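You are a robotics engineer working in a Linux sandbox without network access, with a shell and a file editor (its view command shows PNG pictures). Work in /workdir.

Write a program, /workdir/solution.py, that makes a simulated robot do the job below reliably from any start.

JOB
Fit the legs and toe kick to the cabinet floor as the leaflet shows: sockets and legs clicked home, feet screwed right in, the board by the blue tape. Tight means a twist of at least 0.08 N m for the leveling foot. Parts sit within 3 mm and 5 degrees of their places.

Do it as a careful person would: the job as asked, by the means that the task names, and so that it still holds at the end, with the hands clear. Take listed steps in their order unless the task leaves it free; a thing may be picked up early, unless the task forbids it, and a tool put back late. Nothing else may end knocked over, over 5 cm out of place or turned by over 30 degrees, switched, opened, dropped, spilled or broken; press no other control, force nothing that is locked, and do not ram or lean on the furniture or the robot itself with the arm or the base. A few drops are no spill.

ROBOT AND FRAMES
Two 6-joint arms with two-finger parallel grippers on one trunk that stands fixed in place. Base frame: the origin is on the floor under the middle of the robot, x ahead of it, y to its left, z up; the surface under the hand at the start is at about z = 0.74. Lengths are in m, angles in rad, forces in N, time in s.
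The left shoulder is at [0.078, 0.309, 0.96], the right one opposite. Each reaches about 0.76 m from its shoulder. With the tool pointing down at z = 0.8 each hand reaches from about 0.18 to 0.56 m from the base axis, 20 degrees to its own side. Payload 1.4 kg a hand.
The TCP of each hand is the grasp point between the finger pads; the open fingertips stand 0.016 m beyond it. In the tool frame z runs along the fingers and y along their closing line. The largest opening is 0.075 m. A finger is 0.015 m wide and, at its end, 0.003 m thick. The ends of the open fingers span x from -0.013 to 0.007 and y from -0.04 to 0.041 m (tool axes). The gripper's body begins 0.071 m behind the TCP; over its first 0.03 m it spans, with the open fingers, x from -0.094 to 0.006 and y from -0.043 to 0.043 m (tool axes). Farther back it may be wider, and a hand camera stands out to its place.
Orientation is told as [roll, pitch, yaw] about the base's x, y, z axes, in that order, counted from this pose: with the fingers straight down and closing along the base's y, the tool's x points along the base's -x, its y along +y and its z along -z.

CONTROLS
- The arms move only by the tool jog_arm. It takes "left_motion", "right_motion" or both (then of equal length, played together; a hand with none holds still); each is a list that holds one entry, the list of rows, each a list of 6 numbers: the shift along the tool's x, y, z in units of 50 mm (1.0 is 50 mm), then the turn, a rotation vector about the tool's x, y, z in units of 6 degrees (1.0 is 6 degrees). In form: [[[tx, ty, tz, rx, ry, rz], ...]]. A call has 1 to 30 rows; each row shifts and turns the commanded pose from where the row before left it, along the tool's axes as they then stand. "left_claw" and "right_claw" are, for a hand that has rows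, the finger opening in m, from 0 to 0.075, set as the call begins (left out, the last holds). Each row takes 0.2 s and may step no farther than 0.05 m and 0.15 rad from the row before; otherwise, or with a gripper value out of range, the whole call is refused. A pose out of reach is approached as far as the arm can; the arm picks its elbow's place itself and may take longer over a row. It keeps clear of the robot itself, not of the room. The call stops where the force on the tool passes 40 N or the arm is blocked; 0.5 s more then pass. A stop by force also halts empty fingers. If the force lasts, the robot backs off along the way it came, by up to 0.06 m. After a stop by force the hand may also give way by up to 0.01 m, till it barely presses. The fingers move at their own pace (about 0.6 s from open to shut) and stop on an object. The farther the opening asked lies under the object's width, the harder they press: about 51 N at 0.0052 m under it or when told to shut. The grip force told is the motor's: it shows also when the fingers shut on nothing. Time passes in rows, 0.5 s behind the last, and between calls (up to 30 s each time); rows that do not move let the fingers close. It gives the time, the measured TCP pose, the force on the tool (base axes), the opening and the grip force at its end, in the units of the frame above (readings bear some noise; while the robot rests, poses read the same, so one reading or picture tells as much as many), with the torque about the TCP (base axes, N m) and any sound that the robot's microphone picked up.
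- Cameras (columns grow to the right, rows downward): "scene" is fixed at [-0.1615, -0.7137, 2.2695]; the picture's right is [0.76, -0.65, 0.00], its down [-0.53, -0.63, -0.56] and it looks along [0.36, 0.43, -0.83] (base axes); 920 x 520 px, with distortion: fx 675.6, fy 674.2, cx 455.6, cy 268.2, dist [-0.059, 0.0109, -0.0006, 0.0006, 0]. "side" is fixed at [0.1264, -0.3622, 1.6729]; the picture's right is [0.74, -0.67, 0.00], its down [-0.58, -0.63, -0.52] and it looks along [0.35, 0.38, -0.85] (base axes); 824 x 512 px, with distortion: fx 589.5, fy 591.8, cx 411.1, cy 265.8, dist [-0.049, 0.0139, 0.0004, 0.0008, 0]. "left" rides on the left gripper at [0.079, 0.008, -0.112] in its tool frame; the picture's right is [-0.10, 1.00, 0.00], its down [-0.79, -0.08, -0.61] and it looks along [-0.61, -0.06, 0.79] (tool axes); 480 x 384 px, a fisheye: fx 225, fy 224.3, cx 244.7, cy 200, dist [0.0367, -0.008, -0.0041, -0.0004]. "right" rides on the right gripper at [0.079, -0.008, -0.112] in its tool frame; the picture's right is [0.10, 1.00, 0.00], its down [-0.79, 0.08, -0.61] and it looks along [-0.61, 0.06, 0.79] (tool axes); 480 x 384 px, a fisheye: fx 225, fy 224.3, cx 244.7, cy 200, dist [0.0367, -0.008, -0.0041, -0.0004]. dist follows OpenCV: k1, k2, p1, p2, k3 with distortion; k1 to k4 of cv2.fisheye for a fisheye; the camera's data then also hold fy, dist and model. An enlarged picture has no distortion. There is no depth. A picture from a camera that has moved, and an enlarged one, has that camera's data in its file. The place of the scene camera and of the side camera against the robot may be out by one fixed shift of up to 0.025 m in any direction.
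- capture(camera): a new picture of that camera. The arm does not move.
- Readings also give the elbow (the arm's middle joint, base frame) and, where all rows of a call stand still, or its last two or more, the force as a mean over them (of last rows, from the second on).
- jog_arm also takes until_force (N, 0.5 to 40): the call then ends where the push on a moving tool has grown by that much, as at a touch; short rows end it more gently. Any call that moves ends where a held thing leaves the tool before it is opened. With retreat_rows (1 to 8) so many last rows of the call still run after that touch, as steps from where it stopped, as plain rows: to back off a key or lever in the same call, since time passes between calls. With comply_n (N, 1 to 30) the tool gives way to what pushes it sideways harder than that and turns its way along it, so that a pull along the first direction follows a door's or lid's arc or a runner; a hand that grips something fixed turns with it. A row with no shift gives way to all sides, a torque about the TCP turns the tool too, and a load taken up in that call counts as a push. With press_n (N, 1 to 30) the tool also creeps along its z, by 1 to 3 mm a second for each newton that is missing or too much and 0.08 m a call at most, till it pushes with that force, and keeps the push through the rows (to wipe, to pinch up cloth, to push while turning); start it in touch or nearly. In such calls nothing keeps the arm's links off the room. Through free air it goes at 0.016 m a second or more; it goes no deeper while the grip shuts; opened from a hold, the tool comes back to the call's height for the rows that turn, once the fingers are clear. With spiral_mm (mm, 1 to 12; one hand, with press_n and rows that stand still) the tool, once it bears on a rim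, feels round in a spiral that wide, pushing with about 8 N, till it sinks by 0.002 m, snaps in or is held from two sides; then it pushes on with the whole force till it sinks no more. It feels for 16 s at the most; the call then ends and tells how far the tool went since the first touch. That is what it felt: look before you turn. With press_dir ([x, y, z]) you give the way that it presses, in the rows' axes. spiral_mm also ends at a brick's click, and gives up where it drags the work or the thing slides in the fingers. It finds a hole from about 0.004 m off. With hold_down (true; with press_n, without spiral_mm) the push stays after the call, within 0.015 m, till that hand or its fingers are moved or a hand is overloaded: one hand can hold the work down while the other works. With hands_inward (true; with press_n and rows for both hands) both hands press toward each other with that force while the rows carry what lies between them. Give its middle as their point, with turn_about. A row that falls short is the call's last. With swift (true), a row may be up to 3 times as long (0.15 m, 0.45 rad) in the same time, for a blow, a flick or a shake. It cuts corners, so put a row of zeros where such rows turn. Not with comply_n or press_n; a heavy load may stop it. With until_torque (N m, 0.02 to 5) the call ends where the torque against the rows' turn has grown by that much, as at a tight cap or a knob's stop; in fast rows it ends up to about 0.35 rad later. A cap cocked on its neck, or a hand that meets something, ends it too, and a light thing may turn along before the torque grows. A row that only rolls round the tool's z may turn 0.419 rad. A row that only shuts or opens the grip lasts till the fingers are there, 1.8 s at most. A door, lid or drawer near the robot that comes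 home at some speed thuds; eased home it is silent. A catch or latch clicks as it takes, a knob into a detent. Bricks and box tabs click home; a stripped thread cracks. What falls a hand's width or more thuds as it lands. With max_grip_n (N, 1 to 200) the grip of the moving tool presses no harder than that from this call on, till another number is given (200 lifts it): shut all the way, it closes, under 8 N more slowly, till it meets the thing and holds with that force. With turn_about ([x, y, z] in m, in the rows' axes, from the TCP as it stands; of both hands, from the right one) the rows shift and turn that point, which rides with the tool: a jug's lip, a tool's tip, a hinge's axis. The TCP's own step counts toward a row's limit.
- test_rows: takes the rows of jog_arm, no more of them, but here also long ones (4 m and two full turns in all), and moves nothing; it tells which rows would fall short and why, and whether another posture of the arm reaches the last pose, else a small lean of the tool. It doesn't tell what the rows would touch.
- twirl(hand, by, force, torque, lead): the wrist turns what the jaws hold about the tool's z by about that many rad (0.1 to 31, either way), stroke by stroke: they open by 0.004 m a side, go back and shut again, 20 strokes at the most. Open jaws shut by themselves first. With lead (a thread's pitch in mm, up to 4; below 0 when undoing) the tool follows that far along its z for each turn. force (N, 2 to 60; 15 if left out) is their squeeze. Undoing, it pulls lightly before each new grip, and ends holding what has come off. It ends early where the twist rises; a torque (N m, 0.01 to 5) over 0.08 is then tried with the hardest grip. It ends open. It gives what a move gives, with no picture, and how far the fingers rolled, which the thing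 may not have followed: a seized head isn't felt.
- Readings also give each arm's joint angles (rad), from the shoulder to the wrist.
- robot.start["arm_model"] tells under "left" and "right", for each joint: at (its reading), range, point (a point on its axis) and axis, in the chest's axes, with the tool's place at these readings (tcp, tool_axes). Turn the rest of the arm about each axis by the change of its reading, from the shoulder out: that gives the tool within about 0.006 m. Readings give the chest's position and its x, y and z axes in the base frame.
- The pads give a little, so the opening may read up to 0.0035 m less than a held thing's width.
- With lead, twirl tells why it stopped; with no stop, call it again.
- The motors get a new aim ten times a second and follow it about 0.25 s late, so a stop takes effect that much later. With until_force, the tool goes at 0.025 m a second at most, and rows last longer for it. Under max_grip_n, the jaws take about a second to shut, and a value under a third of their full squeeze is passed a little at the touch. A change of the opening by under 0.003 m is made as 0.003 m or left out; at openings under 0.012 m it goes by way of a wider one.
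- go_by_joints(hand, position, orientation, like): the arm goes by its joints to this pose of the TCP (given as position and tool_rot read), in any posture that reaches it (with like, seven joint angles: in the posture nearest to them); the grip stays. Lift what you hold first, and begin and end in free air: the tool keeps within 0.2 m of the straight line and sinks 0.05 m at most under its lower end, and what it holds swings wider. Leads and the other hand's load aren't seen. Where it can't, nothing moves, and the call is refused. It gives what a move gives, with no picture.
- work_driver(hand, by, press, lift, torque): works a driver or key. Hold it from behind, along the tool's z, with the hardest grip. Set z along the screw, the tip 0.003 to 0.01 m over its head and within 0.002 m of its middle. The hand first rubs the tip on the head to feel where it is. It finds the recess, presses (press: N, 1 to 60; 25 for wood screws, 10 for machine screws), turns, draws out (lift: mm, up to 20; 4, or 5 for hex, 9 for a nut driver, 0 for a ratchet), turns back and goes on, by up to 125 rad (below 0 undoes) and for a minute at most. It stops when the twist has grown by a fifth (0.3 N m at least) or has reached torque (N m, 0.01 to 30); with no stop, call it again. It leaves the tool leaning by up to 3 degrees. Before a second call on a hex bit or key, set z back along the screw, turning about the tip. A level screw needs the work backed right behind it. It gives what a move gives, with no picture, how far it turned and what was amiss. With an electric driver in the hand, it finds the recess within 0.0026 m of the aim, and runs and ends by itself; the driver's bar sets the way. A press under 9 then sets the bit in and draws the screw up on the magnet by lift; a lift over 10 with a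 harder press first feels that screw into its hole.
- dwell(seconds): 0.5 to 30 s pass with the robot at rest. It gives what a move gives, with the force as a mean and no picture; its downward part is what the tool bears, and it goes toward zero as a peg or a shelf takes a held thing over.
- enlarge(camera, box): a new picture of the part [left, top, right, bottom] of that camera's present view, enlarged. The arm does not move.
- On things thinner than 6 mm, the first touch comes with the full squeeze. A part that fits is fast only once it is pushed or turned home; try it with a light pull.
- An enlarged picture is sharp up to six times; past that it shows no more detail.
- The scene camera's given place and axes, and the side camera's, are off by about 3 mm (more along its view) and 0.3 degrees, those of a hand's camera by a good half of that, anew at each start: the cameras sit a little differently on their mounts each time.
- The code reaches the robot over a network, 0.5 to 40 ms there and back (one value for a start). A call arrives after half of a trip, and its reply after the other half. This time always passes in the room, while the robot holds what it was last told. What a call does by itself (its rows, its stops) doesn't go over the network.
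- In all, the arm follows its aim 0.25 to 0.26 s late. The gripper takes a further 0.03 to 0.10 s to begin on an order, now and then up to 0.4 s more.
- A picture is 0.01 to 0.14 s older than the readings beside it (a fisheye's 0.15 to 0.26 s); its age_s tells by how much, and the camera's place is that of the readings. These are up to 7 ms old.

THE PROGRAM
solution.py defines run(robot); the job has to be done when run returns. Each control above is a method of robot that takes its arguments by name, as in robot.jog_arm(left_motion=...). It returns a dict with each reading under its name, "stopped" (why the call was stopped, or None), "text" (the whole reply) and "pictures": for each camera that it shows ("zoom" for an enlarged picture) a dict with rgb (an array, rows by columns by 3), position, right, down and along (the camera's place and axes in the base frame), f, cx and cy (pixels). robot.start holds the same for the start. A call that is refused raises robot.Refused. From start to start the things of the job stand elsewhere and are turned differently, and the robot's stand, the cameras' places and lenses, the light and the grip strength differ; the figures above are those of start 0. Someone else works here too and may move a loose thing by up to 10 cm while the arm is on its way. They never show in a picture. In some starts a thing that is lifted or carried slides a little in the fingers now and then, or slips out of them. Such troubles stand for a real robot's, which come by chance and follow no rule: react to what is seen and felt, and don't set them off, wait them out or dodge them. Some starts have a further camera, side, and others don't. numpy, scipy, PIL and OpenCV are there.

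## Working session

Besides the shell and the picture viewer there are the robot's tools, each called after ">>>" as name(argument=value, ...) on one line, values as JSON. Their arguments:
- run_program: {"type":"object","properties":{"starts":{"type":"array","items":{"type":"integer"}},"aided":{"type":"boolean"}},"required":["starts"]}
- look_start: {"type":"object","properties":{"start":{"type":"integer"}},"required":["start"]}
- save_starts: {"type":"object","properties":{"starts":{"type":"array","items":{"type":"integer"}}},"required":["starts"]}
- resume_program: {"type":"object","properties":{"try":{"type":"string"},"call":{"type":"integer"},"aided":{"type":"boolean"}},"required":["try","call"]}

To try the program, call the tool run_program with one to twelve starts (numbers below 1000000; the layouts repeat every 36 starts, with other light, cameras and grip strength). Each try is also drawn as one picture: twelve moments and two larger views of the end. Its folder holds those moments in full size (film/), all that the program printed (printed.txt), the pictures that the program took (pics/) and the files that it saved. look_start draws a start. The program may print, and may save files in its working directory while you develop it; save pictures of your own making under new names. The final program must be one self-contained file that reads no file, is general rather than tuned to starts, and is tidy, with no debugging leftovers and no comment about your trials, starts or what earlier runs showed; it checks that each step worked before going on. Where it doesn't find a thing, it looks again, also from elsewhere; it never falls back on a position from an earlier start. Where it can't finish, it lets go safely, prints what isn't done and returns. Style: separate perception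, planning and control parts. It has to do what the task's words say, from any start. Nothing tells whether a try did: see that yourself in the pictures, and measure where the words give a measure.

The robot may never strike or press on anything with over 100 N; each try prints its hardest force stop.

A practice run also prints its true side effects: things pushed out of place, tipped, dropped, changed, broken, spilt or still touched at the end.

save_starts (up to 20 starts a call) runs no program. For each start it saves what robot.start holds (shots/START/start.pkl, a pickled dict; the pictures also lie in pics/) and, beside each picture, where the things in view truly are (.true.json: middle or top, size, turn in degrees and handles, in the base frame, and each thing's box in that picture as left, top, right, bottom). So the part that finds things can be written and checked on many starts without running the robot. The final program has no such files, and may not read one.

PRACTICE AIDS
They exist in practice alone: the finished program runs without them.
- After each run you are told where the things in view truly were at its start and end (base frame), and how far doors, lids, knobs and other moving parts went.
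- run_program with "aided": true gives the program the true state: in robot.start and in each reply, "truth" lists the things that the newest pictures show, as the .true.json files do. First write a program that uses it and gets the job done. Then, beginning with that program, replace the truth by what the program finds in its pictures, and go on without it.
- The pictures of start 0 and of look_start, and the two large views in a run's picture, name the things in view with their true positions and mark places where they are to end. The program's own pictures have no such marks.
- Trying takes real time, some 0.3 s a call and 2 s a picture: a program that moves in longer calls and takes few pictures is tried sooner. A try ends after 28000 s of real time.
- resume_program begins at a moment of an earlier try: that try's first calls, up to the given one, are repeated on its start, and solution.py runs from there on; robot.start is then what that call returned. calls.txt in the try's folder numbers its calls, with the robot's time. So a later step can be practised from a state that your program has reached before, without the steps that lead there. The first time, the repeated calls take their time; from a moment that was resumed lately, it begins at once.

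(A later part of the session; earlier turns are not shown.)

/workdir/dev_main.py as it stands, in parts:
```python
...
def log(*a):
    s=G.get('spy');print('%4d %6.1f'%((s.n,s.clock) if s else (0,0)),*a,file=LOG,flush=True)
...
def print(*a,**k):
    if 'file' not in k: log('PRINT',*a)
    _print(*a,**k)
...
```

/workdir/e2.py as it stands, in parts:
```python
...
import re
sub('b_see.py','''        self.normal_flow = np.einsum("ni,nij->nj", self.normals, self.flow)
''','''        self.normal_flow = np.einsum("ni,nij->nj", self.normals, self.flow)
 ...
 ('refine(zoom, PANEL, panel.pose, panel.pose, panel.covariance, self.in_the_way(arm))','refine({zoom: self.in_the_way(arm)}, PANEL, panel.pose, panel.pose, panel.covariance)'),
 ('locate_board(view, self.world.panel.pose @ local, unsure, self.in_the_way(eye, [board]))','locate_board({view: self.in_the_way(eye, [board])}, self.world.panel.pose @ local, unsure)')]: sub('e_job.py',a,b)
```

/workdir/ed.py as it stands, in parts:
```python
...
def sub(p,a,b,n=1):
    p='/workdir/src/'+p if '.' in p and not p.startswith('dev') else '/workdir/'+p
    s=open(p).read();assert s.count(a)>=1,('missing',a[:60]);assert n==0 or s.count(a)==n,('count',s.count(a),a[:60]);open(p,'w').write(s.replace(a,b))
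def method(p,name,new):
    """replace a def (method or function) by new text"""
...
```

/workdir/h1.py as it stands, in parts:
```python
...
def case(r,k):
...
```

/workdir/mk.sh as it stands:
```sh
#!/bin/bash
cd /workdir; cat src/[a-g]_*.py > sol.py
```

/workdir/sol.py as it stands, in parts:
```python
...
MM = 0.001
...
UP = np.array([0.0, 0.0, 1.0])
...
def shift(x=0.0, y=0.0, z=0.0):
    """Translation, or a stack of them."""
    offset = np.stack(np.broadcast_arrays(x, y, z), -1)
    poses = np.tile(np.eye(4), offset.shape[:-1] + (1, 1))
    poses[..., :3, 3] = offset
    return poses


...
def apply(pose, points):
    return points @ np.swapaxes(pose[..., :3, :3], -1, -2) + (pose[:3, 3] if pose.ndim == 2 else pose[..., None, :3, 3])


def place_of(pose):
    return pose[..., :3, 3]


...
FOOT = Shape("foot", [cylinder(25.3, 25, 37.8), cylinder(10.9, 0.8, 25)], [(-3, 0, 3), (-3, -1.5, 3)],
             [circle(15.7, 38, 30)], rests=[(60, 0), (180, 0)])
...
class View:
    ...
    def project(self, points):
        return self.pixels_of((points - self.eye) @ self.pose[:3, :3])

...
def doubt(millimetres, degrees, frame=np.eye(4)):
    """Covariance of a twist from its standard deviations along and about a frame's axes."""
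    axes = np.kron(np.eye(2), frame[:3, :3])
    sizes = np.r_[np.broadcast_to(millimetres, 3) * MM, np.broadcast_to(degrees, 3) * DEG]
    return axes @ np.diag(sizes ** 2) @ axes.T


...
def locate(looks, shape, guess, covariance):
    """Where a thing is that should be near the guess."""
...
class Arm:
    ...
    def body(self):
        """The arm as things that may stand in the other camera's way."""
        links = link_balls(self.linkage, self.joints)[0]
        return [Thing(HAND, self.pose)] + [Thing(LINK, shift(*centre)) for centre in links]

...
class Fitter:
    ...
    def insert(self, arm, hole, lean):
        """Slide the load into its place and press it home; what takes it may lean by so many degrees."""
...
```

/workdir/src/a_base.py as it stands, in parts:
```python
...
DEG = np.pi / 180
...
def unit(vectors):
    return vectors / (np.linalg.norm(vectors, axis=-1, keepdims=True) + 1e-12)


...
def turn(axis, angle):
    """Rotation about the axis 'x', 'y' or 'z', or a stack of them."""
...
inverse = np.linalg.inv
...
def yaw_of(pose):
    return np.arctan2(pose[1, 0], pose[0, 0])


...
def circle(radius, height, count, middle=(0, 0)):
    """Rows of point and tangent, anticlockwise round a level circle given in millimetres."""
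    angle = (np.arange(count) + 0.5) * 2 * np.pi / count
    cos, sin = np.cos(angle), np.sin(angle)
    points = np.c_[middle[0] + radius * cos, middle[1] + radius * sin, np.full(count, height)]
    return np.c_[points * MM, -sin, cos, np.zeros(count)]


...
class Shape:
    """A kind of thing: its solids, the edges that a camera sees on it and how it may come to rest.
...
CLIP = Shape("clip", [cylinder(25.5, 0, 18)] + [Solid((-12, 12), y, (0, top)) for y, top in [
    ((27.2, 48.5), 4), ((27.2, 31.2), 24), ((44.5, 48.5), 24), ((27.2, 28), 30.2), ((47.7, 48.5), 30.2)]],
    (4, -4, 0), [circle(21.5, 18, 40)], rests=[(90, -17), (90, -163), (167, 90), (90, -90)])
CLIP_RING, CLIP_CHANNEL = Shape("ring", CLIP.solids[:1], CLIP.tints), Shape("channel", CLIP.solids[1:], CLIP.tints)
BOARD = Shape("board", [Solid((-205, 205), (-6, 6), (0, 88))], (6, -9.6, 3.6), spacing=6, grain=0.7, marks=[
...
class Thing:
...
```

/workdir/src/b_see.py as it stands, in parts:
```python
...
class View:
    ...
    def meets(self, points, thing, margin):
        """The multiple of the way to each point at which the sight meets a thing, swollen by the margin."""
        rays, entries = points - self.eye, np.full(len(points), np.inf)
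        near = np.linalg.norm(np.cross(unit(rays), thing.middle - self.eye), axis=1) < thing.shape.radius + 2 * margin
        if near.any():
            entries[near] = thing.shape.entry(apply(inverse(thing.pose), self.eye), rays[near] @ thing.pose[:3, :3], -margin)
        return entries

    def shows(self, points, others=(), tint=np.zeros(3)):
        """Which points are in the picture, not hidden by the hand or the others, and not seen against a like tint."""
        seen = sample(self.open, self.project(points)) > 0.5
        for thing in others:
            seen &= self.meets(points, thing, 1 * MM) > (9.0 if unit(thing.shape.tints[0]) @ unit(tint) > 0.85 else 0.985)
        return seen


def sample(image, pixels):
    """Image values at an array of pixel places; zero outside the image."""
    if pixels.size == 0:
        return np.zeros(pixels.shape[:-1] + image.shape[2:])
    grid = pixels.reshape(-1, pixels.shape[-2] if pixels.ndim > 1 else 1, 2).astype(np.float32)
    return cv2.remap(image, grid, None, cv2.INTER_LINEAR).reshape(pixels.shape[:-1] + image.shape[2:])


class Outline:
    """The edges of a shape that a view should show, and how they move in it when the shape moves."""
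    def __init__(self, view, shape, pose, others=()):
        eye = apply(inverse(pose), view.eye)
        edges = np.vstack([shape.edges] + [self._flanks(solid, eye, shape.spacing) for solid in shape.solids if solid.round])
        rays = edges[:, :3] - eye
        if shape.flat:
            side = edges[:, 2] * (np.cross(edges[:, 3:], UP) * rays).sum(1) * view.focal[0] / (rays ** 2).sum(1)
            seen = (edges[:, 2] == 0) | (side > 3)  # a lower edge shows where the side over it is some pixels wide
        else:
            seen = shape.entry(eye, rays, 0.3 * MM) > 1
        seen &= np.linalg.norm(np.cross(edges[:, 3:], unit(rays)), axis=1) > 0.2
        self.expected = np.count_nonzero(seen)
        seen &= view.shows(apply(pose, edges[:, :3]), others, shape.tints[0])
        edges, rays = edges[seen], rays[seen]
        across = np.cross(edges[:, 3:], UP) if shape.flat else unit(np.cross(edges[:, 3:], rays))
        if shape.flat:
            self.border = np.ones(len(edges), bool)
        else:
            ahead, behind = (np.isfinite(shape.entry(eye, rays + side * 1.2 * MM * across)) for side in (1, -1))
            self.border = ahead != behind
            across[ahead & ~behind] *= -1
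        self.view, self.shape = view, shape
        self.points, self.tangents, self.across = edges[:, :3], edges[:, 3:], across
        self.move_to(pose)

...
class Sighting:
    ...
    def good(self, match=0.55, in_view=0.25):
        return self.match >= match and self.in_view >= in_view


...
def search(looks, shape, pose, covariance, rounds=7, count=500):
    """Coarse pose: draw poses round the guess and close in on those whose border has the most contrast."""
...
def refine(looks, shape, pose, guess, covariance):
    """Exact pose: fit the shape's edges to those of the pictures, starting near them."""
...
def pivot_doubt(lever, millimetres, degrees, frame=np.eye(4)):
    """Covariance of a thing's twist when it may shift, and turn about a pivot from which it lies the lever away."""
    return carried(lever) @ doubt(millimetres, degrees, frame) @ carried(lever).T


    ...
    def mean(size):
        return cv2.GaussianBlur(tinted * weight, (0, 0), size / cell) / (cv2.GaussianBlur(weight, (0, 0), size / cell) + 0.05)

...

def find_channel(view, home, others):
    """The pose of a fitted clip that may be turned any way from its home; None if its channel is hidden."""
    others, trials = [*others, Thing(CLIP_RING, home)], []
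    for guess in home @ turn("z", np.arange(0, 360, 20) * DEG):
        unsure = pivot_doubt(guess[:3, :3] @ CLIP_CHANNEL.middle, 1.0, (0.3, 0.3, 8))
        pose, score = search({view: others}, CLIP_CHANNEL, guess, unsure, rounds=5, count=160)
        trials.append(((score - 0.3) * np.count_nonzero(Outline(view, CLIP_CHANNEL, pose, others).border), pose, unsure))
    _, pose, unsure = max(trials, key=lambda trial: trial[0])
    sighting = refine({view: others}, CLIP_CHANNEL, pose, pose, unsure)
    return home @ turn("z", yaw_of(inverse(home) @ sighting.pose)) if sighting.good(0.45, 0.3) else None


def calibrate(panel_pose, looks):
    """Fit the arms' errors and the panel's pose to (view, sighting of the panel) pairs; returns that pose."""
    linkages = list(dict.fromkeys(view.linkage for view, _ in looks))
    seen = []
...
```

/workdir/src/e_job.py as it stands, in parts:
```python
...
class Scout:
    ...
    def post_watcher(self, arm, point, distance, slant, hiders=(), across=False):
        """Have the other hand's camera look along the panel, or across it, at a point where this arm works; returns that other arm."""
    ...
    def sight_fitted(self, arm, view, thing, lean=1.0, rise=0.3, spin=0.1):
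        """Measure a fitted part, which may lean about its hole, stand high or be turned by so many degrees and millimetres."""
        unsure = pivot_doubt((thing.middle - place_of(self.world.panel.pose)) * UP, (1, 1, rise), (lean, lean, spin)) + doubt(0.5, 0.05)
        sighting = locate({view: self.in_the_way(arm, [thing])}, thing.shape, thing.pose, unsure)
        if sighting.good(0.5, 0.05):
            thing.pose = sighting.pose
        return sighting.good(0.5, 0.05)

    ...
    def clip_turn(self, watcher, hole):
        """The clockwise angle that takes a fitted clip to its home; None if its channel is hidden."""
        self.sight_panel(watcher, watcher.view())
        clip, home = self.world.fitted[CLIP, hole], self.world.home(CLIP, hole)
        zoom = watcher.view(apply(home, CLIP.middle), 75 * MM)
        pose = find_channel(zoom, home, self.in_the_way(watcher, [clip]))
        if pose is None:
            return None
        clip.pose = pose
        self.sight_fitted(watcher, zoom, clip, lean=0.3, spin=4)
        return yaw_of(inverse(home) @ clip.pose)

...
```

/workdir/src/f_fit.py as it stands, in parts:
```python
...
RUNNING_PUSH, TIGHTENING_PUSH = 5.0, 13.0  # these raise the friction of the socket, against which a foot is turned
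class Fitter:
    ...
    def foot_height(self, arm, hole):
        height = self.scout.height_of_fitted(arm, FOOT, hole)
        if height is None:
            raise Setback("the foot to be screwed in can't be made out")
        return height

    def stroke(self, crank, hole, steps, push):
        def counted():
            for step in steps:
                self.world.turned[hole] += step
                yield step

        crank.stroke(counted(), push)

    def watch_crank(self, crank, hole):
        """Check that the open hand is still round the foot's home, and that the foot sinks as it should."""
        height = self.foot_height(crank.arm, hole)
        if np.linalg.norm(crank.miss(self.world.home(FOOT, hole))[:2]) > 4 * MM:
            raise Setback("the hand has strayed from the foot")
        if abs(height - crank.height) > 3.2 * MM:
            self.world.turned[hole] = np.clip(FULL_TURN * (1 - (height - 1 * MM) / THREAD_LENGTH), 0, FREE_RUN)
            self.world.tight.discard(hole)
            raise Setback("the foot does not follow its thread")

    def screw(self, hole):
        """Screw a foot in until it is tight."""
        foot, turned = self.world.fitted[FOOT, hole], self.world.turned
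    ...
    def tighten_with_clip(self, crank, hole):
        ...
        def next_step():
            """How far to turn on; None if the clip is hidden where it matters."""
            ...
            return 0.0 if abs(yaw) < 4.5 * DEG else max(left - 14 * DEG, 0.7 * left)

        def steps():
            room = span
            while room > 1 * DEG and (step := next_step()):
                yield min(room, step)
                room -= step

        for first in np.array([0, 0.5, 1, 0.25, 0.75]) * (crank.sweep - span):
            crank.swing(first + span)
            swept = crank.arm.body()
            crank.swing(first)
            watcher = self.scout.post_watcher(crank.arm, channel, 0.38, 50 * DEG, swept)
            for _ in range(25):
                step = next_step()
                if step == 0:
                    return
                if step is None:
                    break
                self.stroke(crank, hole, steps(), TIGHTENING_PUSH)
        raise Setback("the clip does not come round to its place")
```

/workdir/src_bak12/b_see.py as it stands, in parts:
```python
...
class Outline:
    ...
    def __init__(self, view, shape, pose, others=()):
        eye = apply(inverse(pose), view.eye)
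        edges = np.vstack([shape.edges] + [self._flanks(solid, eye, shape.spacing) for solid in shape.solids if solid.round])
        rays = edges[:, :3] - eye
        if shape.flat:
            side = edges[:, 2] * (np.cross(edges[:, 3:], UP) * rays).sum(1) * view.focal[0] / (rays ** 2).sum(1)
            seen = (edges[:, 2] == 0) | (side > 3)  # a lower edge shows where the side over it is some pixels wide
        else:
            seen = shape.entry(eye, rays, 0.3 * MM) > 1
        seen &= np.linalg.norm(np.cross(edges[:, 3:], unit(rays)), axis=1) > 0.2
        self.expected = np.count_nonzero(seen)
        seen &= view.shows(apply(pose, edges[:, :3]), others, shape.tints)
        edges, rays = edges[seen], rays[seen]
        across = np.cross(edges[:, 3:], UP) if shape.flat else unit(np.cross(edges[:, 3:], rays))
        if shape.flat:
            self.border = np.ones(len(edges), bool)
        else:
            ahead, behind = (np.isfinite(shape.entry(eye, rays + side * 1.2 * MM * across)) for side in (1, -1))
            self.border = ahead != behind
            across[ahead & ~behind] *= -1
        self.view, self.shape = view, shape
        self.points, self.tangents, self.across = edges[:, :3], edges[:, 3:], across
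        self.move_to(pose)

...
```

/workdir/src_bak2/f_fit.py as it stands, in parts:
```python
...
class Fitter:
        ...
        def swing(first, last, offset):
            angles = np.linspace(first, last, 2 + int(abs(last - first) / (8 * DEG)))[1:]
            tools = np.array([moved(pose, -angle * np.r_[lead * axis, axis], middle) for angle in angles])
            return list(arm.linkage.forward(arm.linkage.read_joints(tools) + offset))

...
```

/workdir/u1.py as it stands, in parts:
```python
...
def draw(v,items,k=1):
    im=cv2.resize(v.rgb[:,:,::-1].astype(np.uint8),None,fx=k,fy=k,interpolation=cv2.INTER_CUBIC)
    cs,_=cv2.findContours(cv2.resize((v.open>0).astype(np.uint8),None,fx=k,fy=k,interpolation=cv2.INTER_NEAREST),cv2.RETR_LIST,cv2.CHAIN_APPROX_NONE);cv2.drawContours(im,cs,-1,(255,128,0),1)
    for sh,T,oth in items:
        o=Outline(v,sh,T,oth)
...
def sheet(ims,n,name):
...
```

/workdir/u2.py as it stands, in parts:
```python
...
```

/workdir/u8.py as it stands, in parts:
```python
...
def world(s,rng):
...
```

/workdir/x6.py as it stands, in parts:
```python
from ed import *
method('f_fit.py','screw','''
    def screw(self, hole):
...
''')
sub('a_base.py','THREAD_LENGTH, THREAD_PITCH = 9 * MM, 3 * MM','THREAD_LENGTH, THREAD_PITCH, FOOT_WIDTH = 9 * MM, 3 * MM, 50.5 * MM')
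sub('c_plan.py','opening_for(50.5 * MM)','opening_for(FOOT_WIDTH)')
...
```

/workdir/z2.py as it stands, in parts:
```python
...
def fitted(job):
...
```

```bash
cd /workdir; cat h1.py; cat w0.py; for s in 125 115 71 48; do echo == $s; grep -n -e "clip_turn" -e "Setback" -e "post_watcher" runs/058_start$s/log.txt | cut -c1-150 | tail -22; done
```

```text
from w0 import *
import sys
def case(r,k):
    V=views(r);d=[d for d in V if d['pic']==k][0]
    v,sh,others=remake(r,d);P=d['pose']
    L=v.linkage;z=View(loadpic(pics(r)[k]),L,d['mount'],d['width'])
    best=None
    for h in CLIP_HOLES:
        home=P@shift(HOLES[h][0]*MM,HOLES[h][1]*MM,5*MM);e=np.linalg.norm(z.project(place_of(home))-z.size/2)
        if best is None or e<best[0]: best=e,home
    home=best[1]
    others=[o for o in others if not(o.shape is CLIP and np.linalg.norm(place_of(o.pose)-place_of(home))<.03)]
    return z,home,others
if __name__=='__main__':
  ims=[]
  for r,k in(('058_start125',269),('058_start115',429),('058_start71',255)):
    z,home,others=case(r,k)
    oo=[*others,Thing(CLIP_RING,home)]
    s=refine({z:oo},CLIP_CHANNEL,home,home,pivot_doubt(home[:3,:3]@CLIP_CHANNEL.middle,1,(.3,.3,8)))
    print(r,find_channel(z,home,others) is not None,s.match,s.in_view)
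    for t in oo:
        o=Outline(z,CLIP_CHANNEL,home,[t]);
        if len(o.points)<o.expected: print('   ',t.shape.name,len(o.points),o.expected)
    ims.append(draw(z,[(CLIP_CHANNEL,s.pose,oo)],420/z.size[1]))
  sheet(ims,3,'a')
from u2 import *
import os
SHAPES={s.name:s for s in (CLIP_RING,CLIP_CHANNEL,PANEL,SOCKET,LEG,FOOT,CLIP,BOARD,LEAFLET,RACK,ROBOT_BEAM,HAND,LINK)}
def rundir(r): return sorted(glob.glob('/workdir/runs/%s*'%r),key=len)[0]
def pics(r): return sorted([f for f in glob.glob(rundir(r)+'/pics/*.png') if not os.path.basename(f).startswith('000_')],key=lambda f:int(os.path.basename(f).split('_')[0]))
def views(r): return pickle.load(open(rundir(r)+'/views.pkl','rb'))
def remake(r,d):
    L=Linkage(d['side']);L.errors=d['errors'];v=View(loadpic(pics(r)[d['pic']-1]),L,d['mount'],d['width'])
    if 'cam' in d: v.pose=d['cam']
    return v,SHAPES[d['shape']],[Thing(SHAPES[n],p) for n,p in d['others']]
def show(r,ks,n=3,name='a',size=400):
    V=views(r);ims=[]
    for k in ks:
        ds=[d for d in V if d['pic']==k]
        if ds:
            X=[(remake(r,d),d) for d in ds];v=X[0][0][0];im=draw(v,[(x[1],d['pose'],x[2]) for x,d in X],size/v.size[1])
        else: im=cv2.imread(pics(r)[k-1]);im=cv2.resize(im,None,fx=size/im.shape[0],fy=size/im.shape[0],interpolation=cv2.INTER_AREA)
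        cv2.putText(im,str(k),(5,20),0,.7,(0,0,255),2);ims.append(im)
    sheet(ims,n,name)
if __name__=='__main__':
    import sys;show(sys.argv[1],eval(sys.argv[2]),*map(eval,sys.argv[3:4]),size=int(sys.argv[4]) if len(sys.argv)>4 else 400)
== 125
822:1003 1482.7     post_watcher > [434.2 -167.8 199.1]
824:1005 1482.7     clip_turn > None @1035 T:clip(-1 11 20 t0 y3) foot(-0 1 81 t0 y-2)
825:1009 1489.5     post_watcher > [431.5 -163.3 198.8]
827:1011 1489.5     clip_turn > None @1035 T:clip(-1 11 20 t0 y3) foot(-0 1 81 t0 y-2)
828:1015 1496.2     post_watcher > [431.4 -164.2 198.7]
830:1017 1496.2     clip_turn > None @1035 T:clip(-1 11 20 t0 y3) foot(-0 1 81 t0 y-2)
831:1021 1502.0     post_watcher > [432.0 -164.1 198.7]
833:1023 1502.0     clip_turn > None @1035 T:clip(-1 11 20 t0 y3) foot(-0 1 81 t0 y-2)
834:1027 1508.5     post_watcher > [431.4 -163.9 198.7]
836:1029 1508.5     clip_turn > None @1035 T:clip(-1 11 20 t0 y3) foot(-0 1 81 t0 y-2)
837:1029 1508.5 PRINT Setback: the clip does not come round to its place.
872:1068 1568.4     post_watcher > [433.1 -169.3 200.0]
874:1070 1568.4     clip_turn > None @1035 T:clip(-1 11 20 t0 y3) foot(-0 1 81 t0 y-2)
875:1074 1575.2     post_watcher > [430.9 -165.4 199.5]
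877:1076 1575.2     clip_turn > None @1035 T:clip(-1 11 20 t0 y3) foot(-0 1 81 t0 y-2)
878:1080 1582.1     post_watcher > [430.9 -165.5 199.5]
880:1082 1582.1     clip_turn > None @1035 T:clip(-1 11 20 t0 y3) foot(-0 1 81 t0 y-2)
881:1086 1588.1     post_watcher > [430.8 -164.7 199.5]
883:1088 1588.1     clip_turn > None @1035 T:clip(-1 11 20 t0 y3) foot(-0 1 81 t0 y-2)
884:1092 1594.6     post_watcher > [430.6 -164.1 199.5]
886:1094 1594.6     clip_turn > None @1035 T:clip(-1 11 20 t0 y3) foot(-0 1 81 t0 y-2)
887:1094 1594.6 PRINT Setback: the clip does not come round to its place.
== 115
1279:1467 2414.4     post_watcher > [116.3 -208.7 141.3]
1281:1469 2414.4     clip_turn > None @1035 T:clip(-0 11 20 t1 y1) foot(1 -0 81 t1 y-157)
1282:1473 2421.0     post_watcher > [118.3 -208.8 141.1]
1284:1475 2421.0     clip_turn > None @1035 T:clip(-0 11 20 t1 y1) foot(1 -0 81 t1 y-157)
1285:1479 2427.6     post_watcher > [118.9 -208.3 140.9]
1287:1481 2427.6     clip_turn > None @1035 T:clip(-0 11 20 t1 y1) foot(1 -0 81 t1 y-157)
1288:1485 2433.4     post_watcher > [119.0 -207.9 140.9]
1290:1487 2433.4     clip_turn > None @1035 T:clip(-0 11 20 t1 y1) foot(1 -0 81 t1 y-157)
1291:1491 2439.6     post_watcher > [119.1 -207.9 140.8]
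1293:1493 2439.6     clip_turn > None @1035 T:clip(-0 11 20 t1 y1) foot(1 -0 81 t1 y-157)
1294:1493 2439.6 PRINT Setback: the clip does not come round to its place.
1326:1529 2500.3     post_watcher > [116.5 -207.7 140.5]
1328:1531 2500.3     clip_turn > None @1035 T:clip(-0 11 20 t1 y1) foot(1 -0 81 t1 y-157)
1329:1535 2506.9     post_watcher > [118.1 -208.1 140.3]
1331:1537 2506.9     clip_turn > None @1035 T:clip(-0 11 20 t1 y1) foot(1 -0 81 t1 y-157)
1332:1541 2513.5     post_watcher > [118.7 -207.6 139.9]
1334:1543 2513.5     clip_turn > None @1035 T:clip(-0 11 20 t1 y1) foot(1 -0 81 t1 y-157)
1335:1547 2519.3     post_watcher > [118.9 -207.6 139.8]
1337:1549 2519.3     clip_turn > None @1035 T:clip(-0 11 20 t1 y1) foot(1 -0 81 t1 y-157)
1338:1553 2525.5     post_watcher > [119.1 -207.6 139.7]
1340:1555 2525.5     clip_turn > None @1035 T:clip(-0 11 20 t1 y1) foot(1 -0 81 t1 y-157)
1341:1555 2525.5 PRINT Setback: the clip does not come round to its place.
== 71
1154:1215 1760.9     clip_turn > 1.2 @1048 T:clip(-1 11 20 t0 y1) foot(-1 -0 80 t0 y73)
1158:1218 1762.5     clip_turn > 1.0 @1051 T:clip(-1 11 20 t0 y1) foot(-1 -0 80 t0 y69)
1162:1221 1764.0     clip_turn > 1.0 @1054 T:clip(-1 11 20 t0 y1) foot(-1 -0 80 t0 y66)
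1166:1224 1765.5     clip_turn > 0.8 @1057 T:clip(-1 11 20 t0 y1) foot(-1 -0 80 t0 y63)
1171:1230 1772.2     clip_turn > 0.9 @1059 T:clip(-1 11 20 t0 y1) foot(-1 -0 80 t0 y61)
1175:1233 1775.3     clip_turn > 0.7 @1059 T:clip(-1 11 20 t0 y1) foot(0 1 80 t1 y61)
1179:1236 1777.3     clip_turn > 0.7 @1062 T:clip(-1 11 20 t0 y1) foot(0 1 80 t0 y59)
1183:1239 1778.8     clip_turn > 0.5 @1065 T:clip(-1 11 20 t0 y1) foot(-1 1 80 t0 y56)
1187:1242 1780.3     clip_turn > 0.5 @1069 T:clip(-1 11 20 t0 y0) foot(0 1 80 t0 y53)
1191:1245 1782.1     clip_turn > 0.2 @1072 T:clip(-1 11 20 t0 y0) foot(0 -0 80 t0 y49)
1195:1248 1783.6     clip_turn > 0.2 @1075 T:clip(-1 11 20 t0 y0) foot(0 -0 80 t0 y47)
1199:1251 1785.1     clip_turn > 0.3 @1078 T:clip(-1 11 20 t0 y0) foot(0 -0 80 t0 y43)
1203:1254 1786.7     clip_turn > 0.0 @1081 T:clip(-1 11 20 t0 y0) foot(0 -0 80 t0 y40)
1207:1259 1792.7     clip_turn > -0.2 @1081 T:clip(-1 11 20 t0 y0) foot(-1 -0 80 t0 y40)
1215:1265 1805.6 PRINT Setback: a foot is not where it was.
1529:1599 2402.0     post_watcher > [393.4 5.5 329.5]
1540:1615 2433.6     post_watcher > [102.9 -284.2 400.8]
1542:1618 2437.1     post_watcher > [393.9 5.0 329.8]
1548:1624 2450.3     post_watcher > [102.1 -283.3 397.6]
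1550:1627 2453.9     post_watcher > [393.7 4.8 329.5]
1598:1681 2539.2     post_watcher > [100.4 -283.4 397.9]
1600:1684 2542.8     post_watcher > [393.8 4.7 329.5]
== 48
947:1050 1543.6     post_watcher > [435.7 40.4 270.9]
949:1052 1543.6     clip_turn > None @1043 T:clip(-10 -1 20 t0 y93) foot(1 0 80 t0 y-39)
950:1056 1550.6     post_watcher > [439.4 41.3 270.4]
952:1058 1550.6     clip_turn > None @1043 T:clip(-10 -1 20 t0 y93) foot(1 0 80 t0 y-39)
953:1062 1557.7     post_watcher > [439.4 40.5 269.9]
955:1064 1557.7     clip_turn > None @1043 T:clip(-10 -1 20 t0 y93) foot(1 0 80 t0 y-39)
956:1068 1563.9     post_watcher > [439.5 40.4 269.7]
958:1070 1563.9     clip_turn > None @1043 T:clip(-10 -1 20 t0 y93) foot(1 0 80 t0 y-39)
959:1074 1570.5     post_watcher > [439.9 40.4 269.7]
961:1076 1570.5     clip_turn > None @1043 T:clip(-10 -1 20 t0 y93) foot(1 0 80 t0 y-39)
962:1076 1570.5 PRINT Setback: the clip does not come round to its place.
1006:1122 1632.2     post_watcher > [435.5 40.7 270.2]
1008:1124 1632.2     clip_turn > None @1043 T:clip(-10 -1 20 t0 y93) foot(1 0 80 t0 y-39)
1009:1128 1639.3     post_watcher > [439.1 41.5 269.8]
1011:1130 1639.3     clip_turn > None @1043 T:clip(-10 -1 20 t0 y93) foot(1 0 80 t0 y-39)
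1012:1134 1646.1     post_watcher > [439.4 41.0 269.5]
1014:1136 1646.1     clip_turn > None @1043 T:clip(-10 -1 20 t0 y93) foot(1 0 80 t0 y-39)
1015:1140 1652.2     post_watcher > [439.7 41.7 270.0]
1017:1142 1652.2     clip_turn > None @1043 T:clip(-10 -1 20 t0 y93) foot(1 0 80 t0 y-39)
1018:1146 1658.8     post_watcher > [439.3 40.5 269.0]
1020:1148 1658.8     clip_turn > None @1043 T:clip(-10 -1 20 t0 y93) foot(1 0 80 t0 y-39)
1021:1148 1658.8 PRINT Setback: the clip does not come round to its place.
```

```bash
cd /workdir; cat > h2.py <<'EOF'
from h1 import *
import re,random
def cases():
    out=[]
    for d in sorted(glob.glob('runs/058_*')):
        r=os.path.basename(d);last=None;C=[]
        for l in open(d+'/log.txt'):
            m=re.search(r'see #(\d+) cabinet floor',l)
            if m: last=int(m.group(1))
            m=re.search(r'clip_turn > (\S+) @\S+ T:clip\(.*? y(\S+?)\)',l)
            if m: C.append((r,last,None if m.group(1)=='None' else float(m.group(1)),float(m.group(2))))
        random.seed(1);N=[c for c in C if c[2] is None];Y=[c for c in C if c[2] is not None];W=[c for c in Y if abs(c[3])>8]
        out+=random.sample(N,min(len(N),5))+random.sample(Y,min(len(Y),3))+random.sample(W,min(len(W),5))
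    return out
if __name__=='__main__':
    C=cases();D=[]
    for r,k,old,true in C:
        z,home,others=case(r,k);D.append((r,k,old,true))
        p=find_channel(z,home,others)
        print(r,k,old,true,None if p is None else round(yaw_of(inverse(home)@p)/DEG,1),flush=True)
EOF
python - <<'EOF'
import sys;sys.path.insert(0,'/workdir')
from ed import *
sub('a_base.py','''CLIP_RING, CLIP_CHANNEL = Shape("ring", CLIP.solids[:1], CLIP.tints), Shape("channel", CLIP.solids[1:], CLIP.tints)''',
'''CLIP_RING = Shape("ring", CLIP.solids[:1], CLIP.tints)
CLIP_CHANNEL = Shape("channel", CLIP.solids[1:], [(4, -2, -2), *CLIP.tints])''')
method('b_see.py','find_channel','''def find_channel(view, home, others):
    """The pose of a fitted clip that may be turned any way from its home; None if its channel is hidden."""
    look, trials = {view: [*others, Thing(CLIP_RING, home)]}, []

    def unsure(pose):
        return pivot_doubt(pose[:3, :3] @ CLIP_CHANNEL.middle, 1.0, (0.3, 0.3, 8))

    for guess in home @ turn("z", np.arange(0, 360, 20) * DEG):
        pose, score = search(look, CLIP_CHANNEL, guess, unsure(guess), rounds=5, count=160)
        trials.append(((score - 0.3) * np.count_nonzero(Outline(view, CLIP_CHANNEL, pose, look[view]).border), pose))
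    likely = [home] + [pose for _, pose in sorted(trials, key=lambda trial: -trial[0])[:3]]
    best = max((refine(look, CLIP_CHANNEL, pose, pose, unsure(pose)) for pose in likely),
               key=lambda sighting: (sighting.match + sighting.detail) * min(sighting.in_view, 0.5) ** 0.3)
    return home @ turn("z", yaw_of(inverse(home) @ best.pose)) if best.good(0.45, 0.3) else None
''')
EOF
cat ed.py; ./mk.sh; time OMP_NUM_THREADS=1 python h2.py > m0.txt; cat m0.txt | awk '{printf "%s %s %s %s %s | ", substr($1,10),$2,$3,$4,$5; if(NR%3==0) print ""}'
```

```text
import re
def sub(p,a,b,n=1):
    p='/workdir/src/'+p if '.' in p and not p.startswith('dev') else '/workdir/'+p
    s=open(p).read();assert s.count(a)>=1,('missing',a[:60]);assert n==0 or s.count(a)==n,('count',s.count(a),a[:60]);open(p,'w').write(s.replace(a,b))
def method(p,name,new):
    """replace a def (method or function) by new text"""
    p='/workdir/src/'+p;L=open(p).read().split('\n')
    idx=[i for i,l in enumerate(L) if re.match(r'\s*def %s\('%name,l)];assert len(idx)==1,(name,idx)
    i=idx[0];ind=len(L[i])-len(L[i].lstrip());j=i+1
    while j<len(L) and (not L[j].strip() or len(L[j])-len(L[j].lstrip())>ind): j+=1
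    while not L[j-1].strip(): j-=1
    while L[i-1].strip().startswith('@'): i-=1
    if not new.strip(): j+=1
    L[i:j]=new.strip('\n').split('\n') if new.strip() else [];open(p,'w').write('\n'.join(L))
113 305 1.3 2.0 1.7 | 113 409 -1.0 -1.0 1.5 | 113 297 1.4 2.0 1.6 | 
115 466 None 1.0 2.1 | 115 630 None 1.0 2.5 | 115 441 None 1.0 2.6 | 
115 516 None 1.0 2.6 | 115 463 None 1.0 2.8 | 115 311 3.3 1.0 4.4 | 
115 329 1.8 0.0 2.5 | 115 309 3.2 2.0 4.1 | 116 270 2.5 3.0 2.9 | 
116 380 0.5 0.0 0.6 | 116 262 2.5 3.0 3.1 | 125 308 None 3.0 10.8 | 
125 474 None 3.0 10.8 | 125 281 None 3.0 10.8 | 125 360 None 3.0 8.8 | 
125 305 None 3.0 8.0 | 144 281 0.9 1.0 0.1 | 144 385 0.5 0.0 0.8 | 
144 273 1.3 1.0 1.3 | 172 336 1.1 1.0 0.6 | 172 462 -2.3 -3.0 -2.0 | 
172 328 1.7 1.0 1.2 | 48 360 None 93.0 None | 48 333 None 93.0 None | 
48 416 None 93.0 None | 48 357 None 93.0 None | 48 514 None 93.0 None | 
48 278 2.7 2.0 2.8 | 48 280 2.5 2.0 2.6 | 48 316 98.2 98.0 98.3 | 
48 318 97.3 97.0 97.5 | 48 314 100.1 100.0 100.1 | 48 312 100.1 100.0 100.5 | 
48 320 95.9 95.0 96.1 | 48 316 98.2 98.0 98.3 | 55 300 1.1 1.0 1.1 | 
55 402 0.8 0.0 1.0 | 55 292 1.1 1.0 1.2 | 71 290 None -1.0 -1.4 | 
71 359 None -2.0 -2.4 | 71 463 None 7.0 6.3 | 71 417 None -91.0 None | 
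71 281 None -1.0 -1.0 | 71 393 -4.0 -3.0 -3.7 | 71 299 -1.6 -1.0 -1.3 | 
71 465 6.3 7.0 6.3 | 71 459 15.7 17.0 16.0 | 71 439 130.9 131.0 131.6 | 
71 441 130.8 131.0 131.3 | 71 451 62.0 63.0 61.9 | 71 435 154.0 154.0 154.2 | 
95 311 0.5 1.0 0.6 | 95 421 1.2 1.0 1.6 | 95 303 0.6 1.0 0.6 | 
real	0m32.366s
user	0m31.629s
sys	0m0.327s
```

```bash
cd /workdir; cat > h3.py <<'EOF'
from h1 import *
ims=[]
for r,k in eval(sys.argv[1]):
    z,home,others=case('058_start%d'%r,k);p=find_channel(z,home,others)
    oo=[*others,Thing(CLIP_RING,home)]
    ims.append(draw(z,[(CLIP_CHANNEL,home if p is None else p,oo)],420/z.size[1]))
    if p is not None:
        s=refine({z:oo},CLIP_CHANNEL,p,p,pivot_doubt(p[:3,:3]@CLIP_CHANNEL.middle,1,(.3,.3,8)))
        th=Thing(CLIP,p);un=pivot_doubt((th.middle-place_of(home)+5*MM*UP)*UP,(1,1,.3),(.3,.3,4))+doubt(.5,.05)
        t=locate({z:others},CLIP,p,un)
        print(r,k,'%.1f m%.2f v%.2f'%(yaw_of(inverse(home)@p)/DEG,s.match,s.in_view),'| whole %.1f m%.2f v%.2f'%(yaw_of(inverse(home)@t.pose)/DEG,t.match,t.in_view),(place_of(inverse(home)@t.pose)/MM).round(1))
sheet(ims,3,'a')
EOF
OMP_NUM_THREADS=1 python h3.py "[(125,308),(125,360),(115,466),(71,417),(48,360),(115,311)]"
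```

```text
125 308 10.8 m0.61 v0.52 | whole 9.8 m0.79 v0.40 [-1.4 -1.3  0.1]
125 360 8.8 m0.74 v0.57 | whole 7.0 m0.77 v0.40 [-1.6 -1.3  0.2]
115 466 2.1 m0.60 v0.52 | whole 2.0 m0.80 v0.33 [-1.2 -0.3  0.6]
115 311 4.4 m0.87 v0.46 | whole 3.3 m0.90 v0.68 [-1.1 -0.4  0.1]
```

View /workdir/v/a.png

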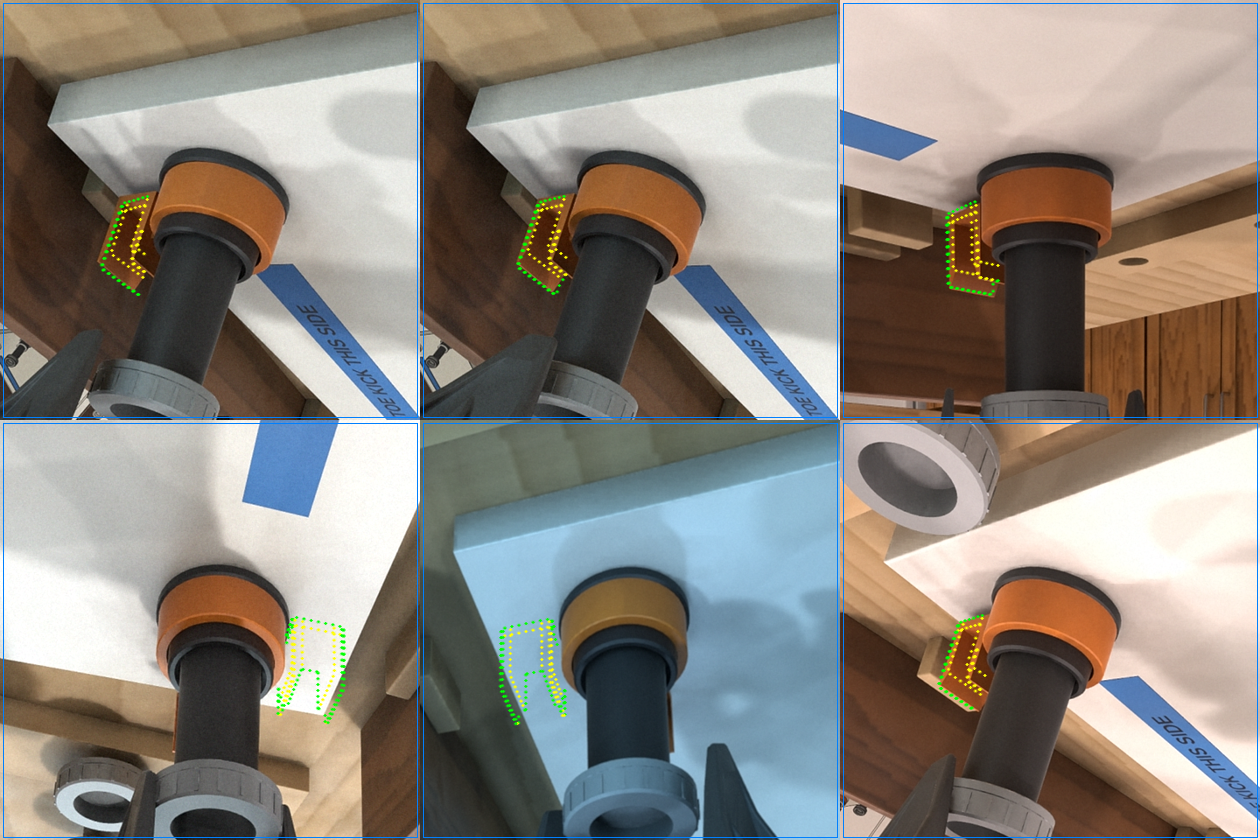

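```bash
cd /workdir; cat > h4.py <<'EOF'
from h1 import *
ims=[]
for r,k,y in ((125,308,3),(115,466,1)):
    z,home,others=case('058_start%d'%r,k);p=find_channel(z,home,others)
    oo=[*others,Thing(CLIP_RING,home)]
    c=z.project(apply(home,CLIP_CHANNEL.middle));h=int(z.size[1]*.2);S=420/(2*h)
    def crop(im): 
        x,y_=(c*S).astype(int);return im[max(y_-210,0):y_+210,max(x-210,0):x+210]
    a=cv2.resize(np.clip(255*(z.rgb[...,::-1]/255)**.6,0,255).astype(np.uint8),None,fx=S,fy=S)
    t=z.log@np.array([4,-2,-2],np.float32);t=cv2.resize(cv2.cvtColor(np.clip(t*40,0,255).astype(np.uint8),cv2.COLOR_GRAY2BGR),None,fx=S,fy=S)
    ims+=[crop(a),crop(t),crop(draw(z,[(CLIP_CHANNEL,home@shift(-1*MM,-.7*MM,0)@turn('z',y*DEG),oo)],S))]
    print(z.size)
sheet(ims,3,'a')
EOF
OMP_NUM_THREADS=1 python h4.py
```

```text
[480 480]
[480 480]
```

View /workdir/v/a.png

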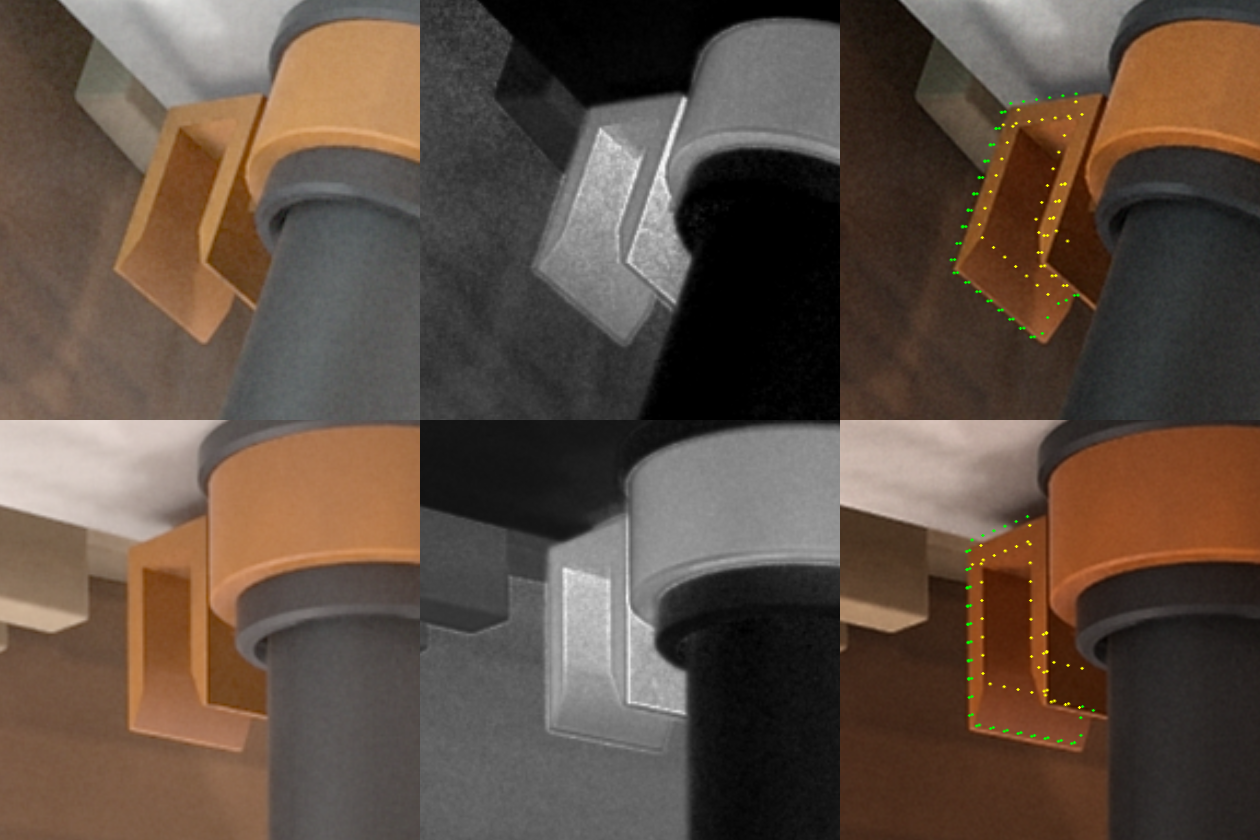

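```bash
cd /workdir; python - <<'EOF'
import sys;sys.path.insert(0,'/workdir')
from ed import *
sub('a_base.py','''CLIP_RING = Shape("ring", CLIP.solids[:1], CLIP.tints)
CLIP_CHANNEL = Shape("channel", CLIP.solids[1:], [(4, -2, -2), *CLIP.tints])''',
'''FITTED_TINTS = [*CLIP.tints, (3, 0, -1.5)]  # a fitted clip may be seen against the board
FITTED_CLIP = Shape("clip", CLIP.solids, FITTED_TINTS, [circle(21.5, 18, 40)])
CLIP_RING, CLIP_CHANNEL = Shape("ring", CLIP.solids[:1], FITTED_TINTS), Shape("channel", CLIP.solids[1:], FITTED_TINTS)''')
method('b_see.py','shows','''    def shows(self, points, others=(), tints=np.zeros((1, 3))):
        """Which points are in the picture, not hidden by the hand or the others, and not seen against like tints."""
        seen = sample(self.open, self.project(points)) > 0.5
        for thing in others:
            alike = (unit(tints) @ unit(thing.shape.tints).T).max(1).min() > 0.85
            seen &= self.meets(points, thing, 1 * MM) > (9.0 if alike else 0.985)
        return seen
''')
sub('b_see.py','others, shape.tints[0])','others, shape.tints)')
EOF
cat > h5.py <<'EOF'
from h2 import *
E=[]
for r,k,old,true in cases():
    z,home,others=case(r,k)
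    p=find_channel(z,home,others)
    if p is None: print(r[9:],k,true,None);continue
    un=pivot_doubt((apply(p,CLIP.middle)-place_of(home)+5*MM*UP)*UP,(1,1,.3),(.3,.3,4))+doubt(.5,.05)
    un2=pivot_doubt(p[:3,:3]@CLIP.middle,(1.2,1.2,.6),(.3,.3,4))
    ys=[yaw_of(inverse(home)@q)/DEG-true for q in (p,locate({z:others},CLIP,p,un).pose,locate({z:others},FITTED_CLIP,p,un).pose,locate({z:others},FITTED_CLIP,p,un2).pose)]
    E.append(ys)
    if np.abs(ys).max()>1.3: print(r[9:],k,true,np.round(ys,1))
print(np.sqrt(np.mean(np.square(E),0)),np.abs(E).max(0))
EOF
./mk.sh; time OMP_NUM_THREADS=1 python h5.py
```

```text
115 630 1.0 [6.9 7.2 1.2 1.1]
115 463 1.0 [1.8 1.3 0.7 0.6]
115 311 1.0 [3.4 2.3 2.3 2.2]
115 329 0.0 [2.7 1.8 1.8 1.7]
115 309 2.0 [2.  1.2 1.2 1.2]
125 308 3.0 [4.8 3.5 0.7 0.7]
125 474 3.0 [1.7 0.8 0.6 0.6]
125 281 3.0 [2.6 0.8 0.7 0.7]
125 360 3.0 [2.2 0.9 0.8 0.7]
125 305 3.0 [1.9 1.7 0.6 0.5]
48 360 93.0 None
48 333 93.0 None
48 416 93.0 None
48 357 93.0 None
71 417 -91.0 None
71 465 7.0 [ 6.  -0.   0.3  0.4]
[1.7885 1.3336 0.6691 0.6472] [6.9044 7.1731 2.2662 2.2146]
real	0m53.160s
user	0m53.720s
sys	0m0.926s
```

```bash
cd /workdir; python - <<'EOF'
import sys;sys.path.insert(0,'/workdir')
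from ed import *
sub('b_see.py','''    return home @ turn("z", yaw_of(inverse(home) @ best.pose)) if best.good(0.45, 0.3) else None
''','''    if not best.good(0.45, 0.3):
        return None
    guess = home @ turn("z", yaw_of(inverse(home) @ best.pose))
    whole = locate({view: others}, FITTED_CLIP, guess, pivot_doubt(guess[:3, :3] @ CLIP.middle, (1.2, 1.2, 0.6), (0.3, 0.3, 4)))
    return whole.pose if whole.good(0.5, 0.05) else guess
''')
sub('e_job.py','''        clip.pose = pose
        self.sight_fitted(watcher, zoom, clip, lean=0.3, spin=4)
        return yaw_of(inverse(home) @ clip.pose)''','''        clip.pose = pose
        return yaw_of(inverse(home) @ pose)''')
sub('f_fit.py','''        for first in np.array([0, 0.5, 1, 0.25, 0.75]) * (crank.sweep - span):
            crank.swing(first + span)
            swept = crank.arm.body()
            crank.swing(first)
            watcher = self.scout.post_watcher(crank.arm, channel, 0.38, 50 * DEG, swept)
            for _ in range(25):
                step = next_step()
                if step == 0:
                    return
                if step is None:
                    break
                self.stroke(crank, hole, steps(), TIGHTENING_PUSH)
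''','''        for count, (share, slant) in enumerate([(0, 50), (0.5, 35), (1, 60), (0.25, 25), (0.75, 45)]):
            first, turned = share * (crank.sweep - span), world.turned[hole]
            crank.swing(first + span)
            swept = crank.arm.body()
            crank.swing(first)
            watcher = self.scout.post_watcher(crank.arm, channel, 0.38, slant * DEG, swept)
            for _ in range(25):
                step = next_step()
                if step == 0:
                    return
                if step is None:
                    break
                self.stroke(crank, hole, steps(), TIGHTENING_PUSH)
            if count and world.turned[hole] == turned:  # hidden from two places, the channel stands behind its leg
                self.stroke(crank, hole, [span], TIGHTENING_PUSH)
''')
sub('f_fit.py','''        if abs(height - crank.height) > 3.2 * MM:
            self.world.turned''','''        if abs(height - crank.height) > 3.2 * MM:
            first, self.world.fitted[FOOT, hole].pose = crank.angle, self.world.home(FOOT, hole) @ shift(0, 0, crank.height)
            crank.swing(crank.sweep * (first < crank.sweep / 2))
            height = self.foot_height(crank.arm, hole)
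            crank.swing(first)
        if abs(height - crank.height) > 3.2 * MM:
            self.world.turned''')
sub('f_fit.py','''"""Check that the open hand is still round the foot's home, and that the foot sinks as it should."""''','''"""Check that the open hand is still round the foot's home, and that the foot sinks as it should; in doubt, from two sides."""''')
EOF
grep -n -e Setback -e " ! " runs/058_start165/log.txt | grep -v "snap" | cut -c1-170 | head -30; tail -5 runs/058_start165/printed.txt
```

```text
25:  82  147.7       ! 7 (left hand): the force on the tool changed by as much as w | None 
58: 117  203.7       ! 3 (left hand): the force on the tool changed by as much as w | None 
146: 212  320.7       ! 3 (left hand): the force on the tool changed by as much as w | None 
226: 326  565.5       ! 3 (right hand): the force on the tool changed by as much as  | None 
302: 402  667.0       ! 4 (left hand): the force on the tool changed by as much as w | None 
338: 443  742.4 PRINT Setback: the leg did not go right home.
395: 509  846.6       ! 9 (left hand): the force on the tool changed by as much as w | None 
416: 530  894.9       ! 5 (left hand): the force on the tool changed by as much as w | None 
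460: 574  979.5       !  | pop [[0.7, -0.6, 1.7]]
464: 579  985.1       ! 6 (left hand): the force on the tool changed by as much as w | None 
470: 589 1006.3       ! 9 (right hand): the force on the tool changed by as much as  | None 
471: 589 1006.3 PRINT Setback: something is in the fingers' way to the leg.
480: 603 1047.2       ! 8 (right hand): the force on the tool changed by as much as  | None 
481: 603 1047.2 PRINT Setback: something is in the fingers' way to the leg.
539: 667 1155.2 PRINT Setback: a leg is not where it was.
559: 707 1209.5       !  | pop [[-2.9, 1.5, -0.1]]
569: 712 1215.2       ! 12 (left hand): the force on the tool changed by as much as  | None 
576: 715 1217.4       ! 5 (left hand): the force on the tool changed by as much as w | None 
583: 718 1219.8       ! 6 (left hand): the force on the tool changed by as much as w | None 
589: 721 1221.9       ! 5 (left hand): the force on the tool changed by as much as w | None 
596: 724 1224.6       ! 7 (left hand): the force on the tool changed by as much as w | None 
602: 727 1226.5       ! 4 (left hand): the force on the tool changed by as much as w | None 
609: 730 1228.4       ! 4 (left hand): the force on the tool changed by as much as w | None 
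616: 733 1230.5       ! 4 (left hand): the force on the tool changed by as much as w | None 
623: 736 1232.8       ! 6 (left hand): the force on the tool changed by as much as w | None 
630: 739 1235.0       ! 5 (left hand): the force on the tool changed by as much as w | None 
632: 741 1239.8       ! 8 (left hand): the force on the tool changed by as much as w | None 
640: 748 1248.9       ! 3 (left hand): the force on the tool passed its limit at 41  | None 
649: 758 1266.0       ! 2 (left hand): the force on the tool passed its limit at 45  | None 
657: 767 1282.0       ! 4 (left hand): the force on the tool passed its limit at 42  | None 
Not done: the foot at the right tape-side hole.
Not done: the foot at the right plain hole.
Not done: the foot at the left plain hole.
Not done: the board.
t 2540 n 1624 fitted 8
```

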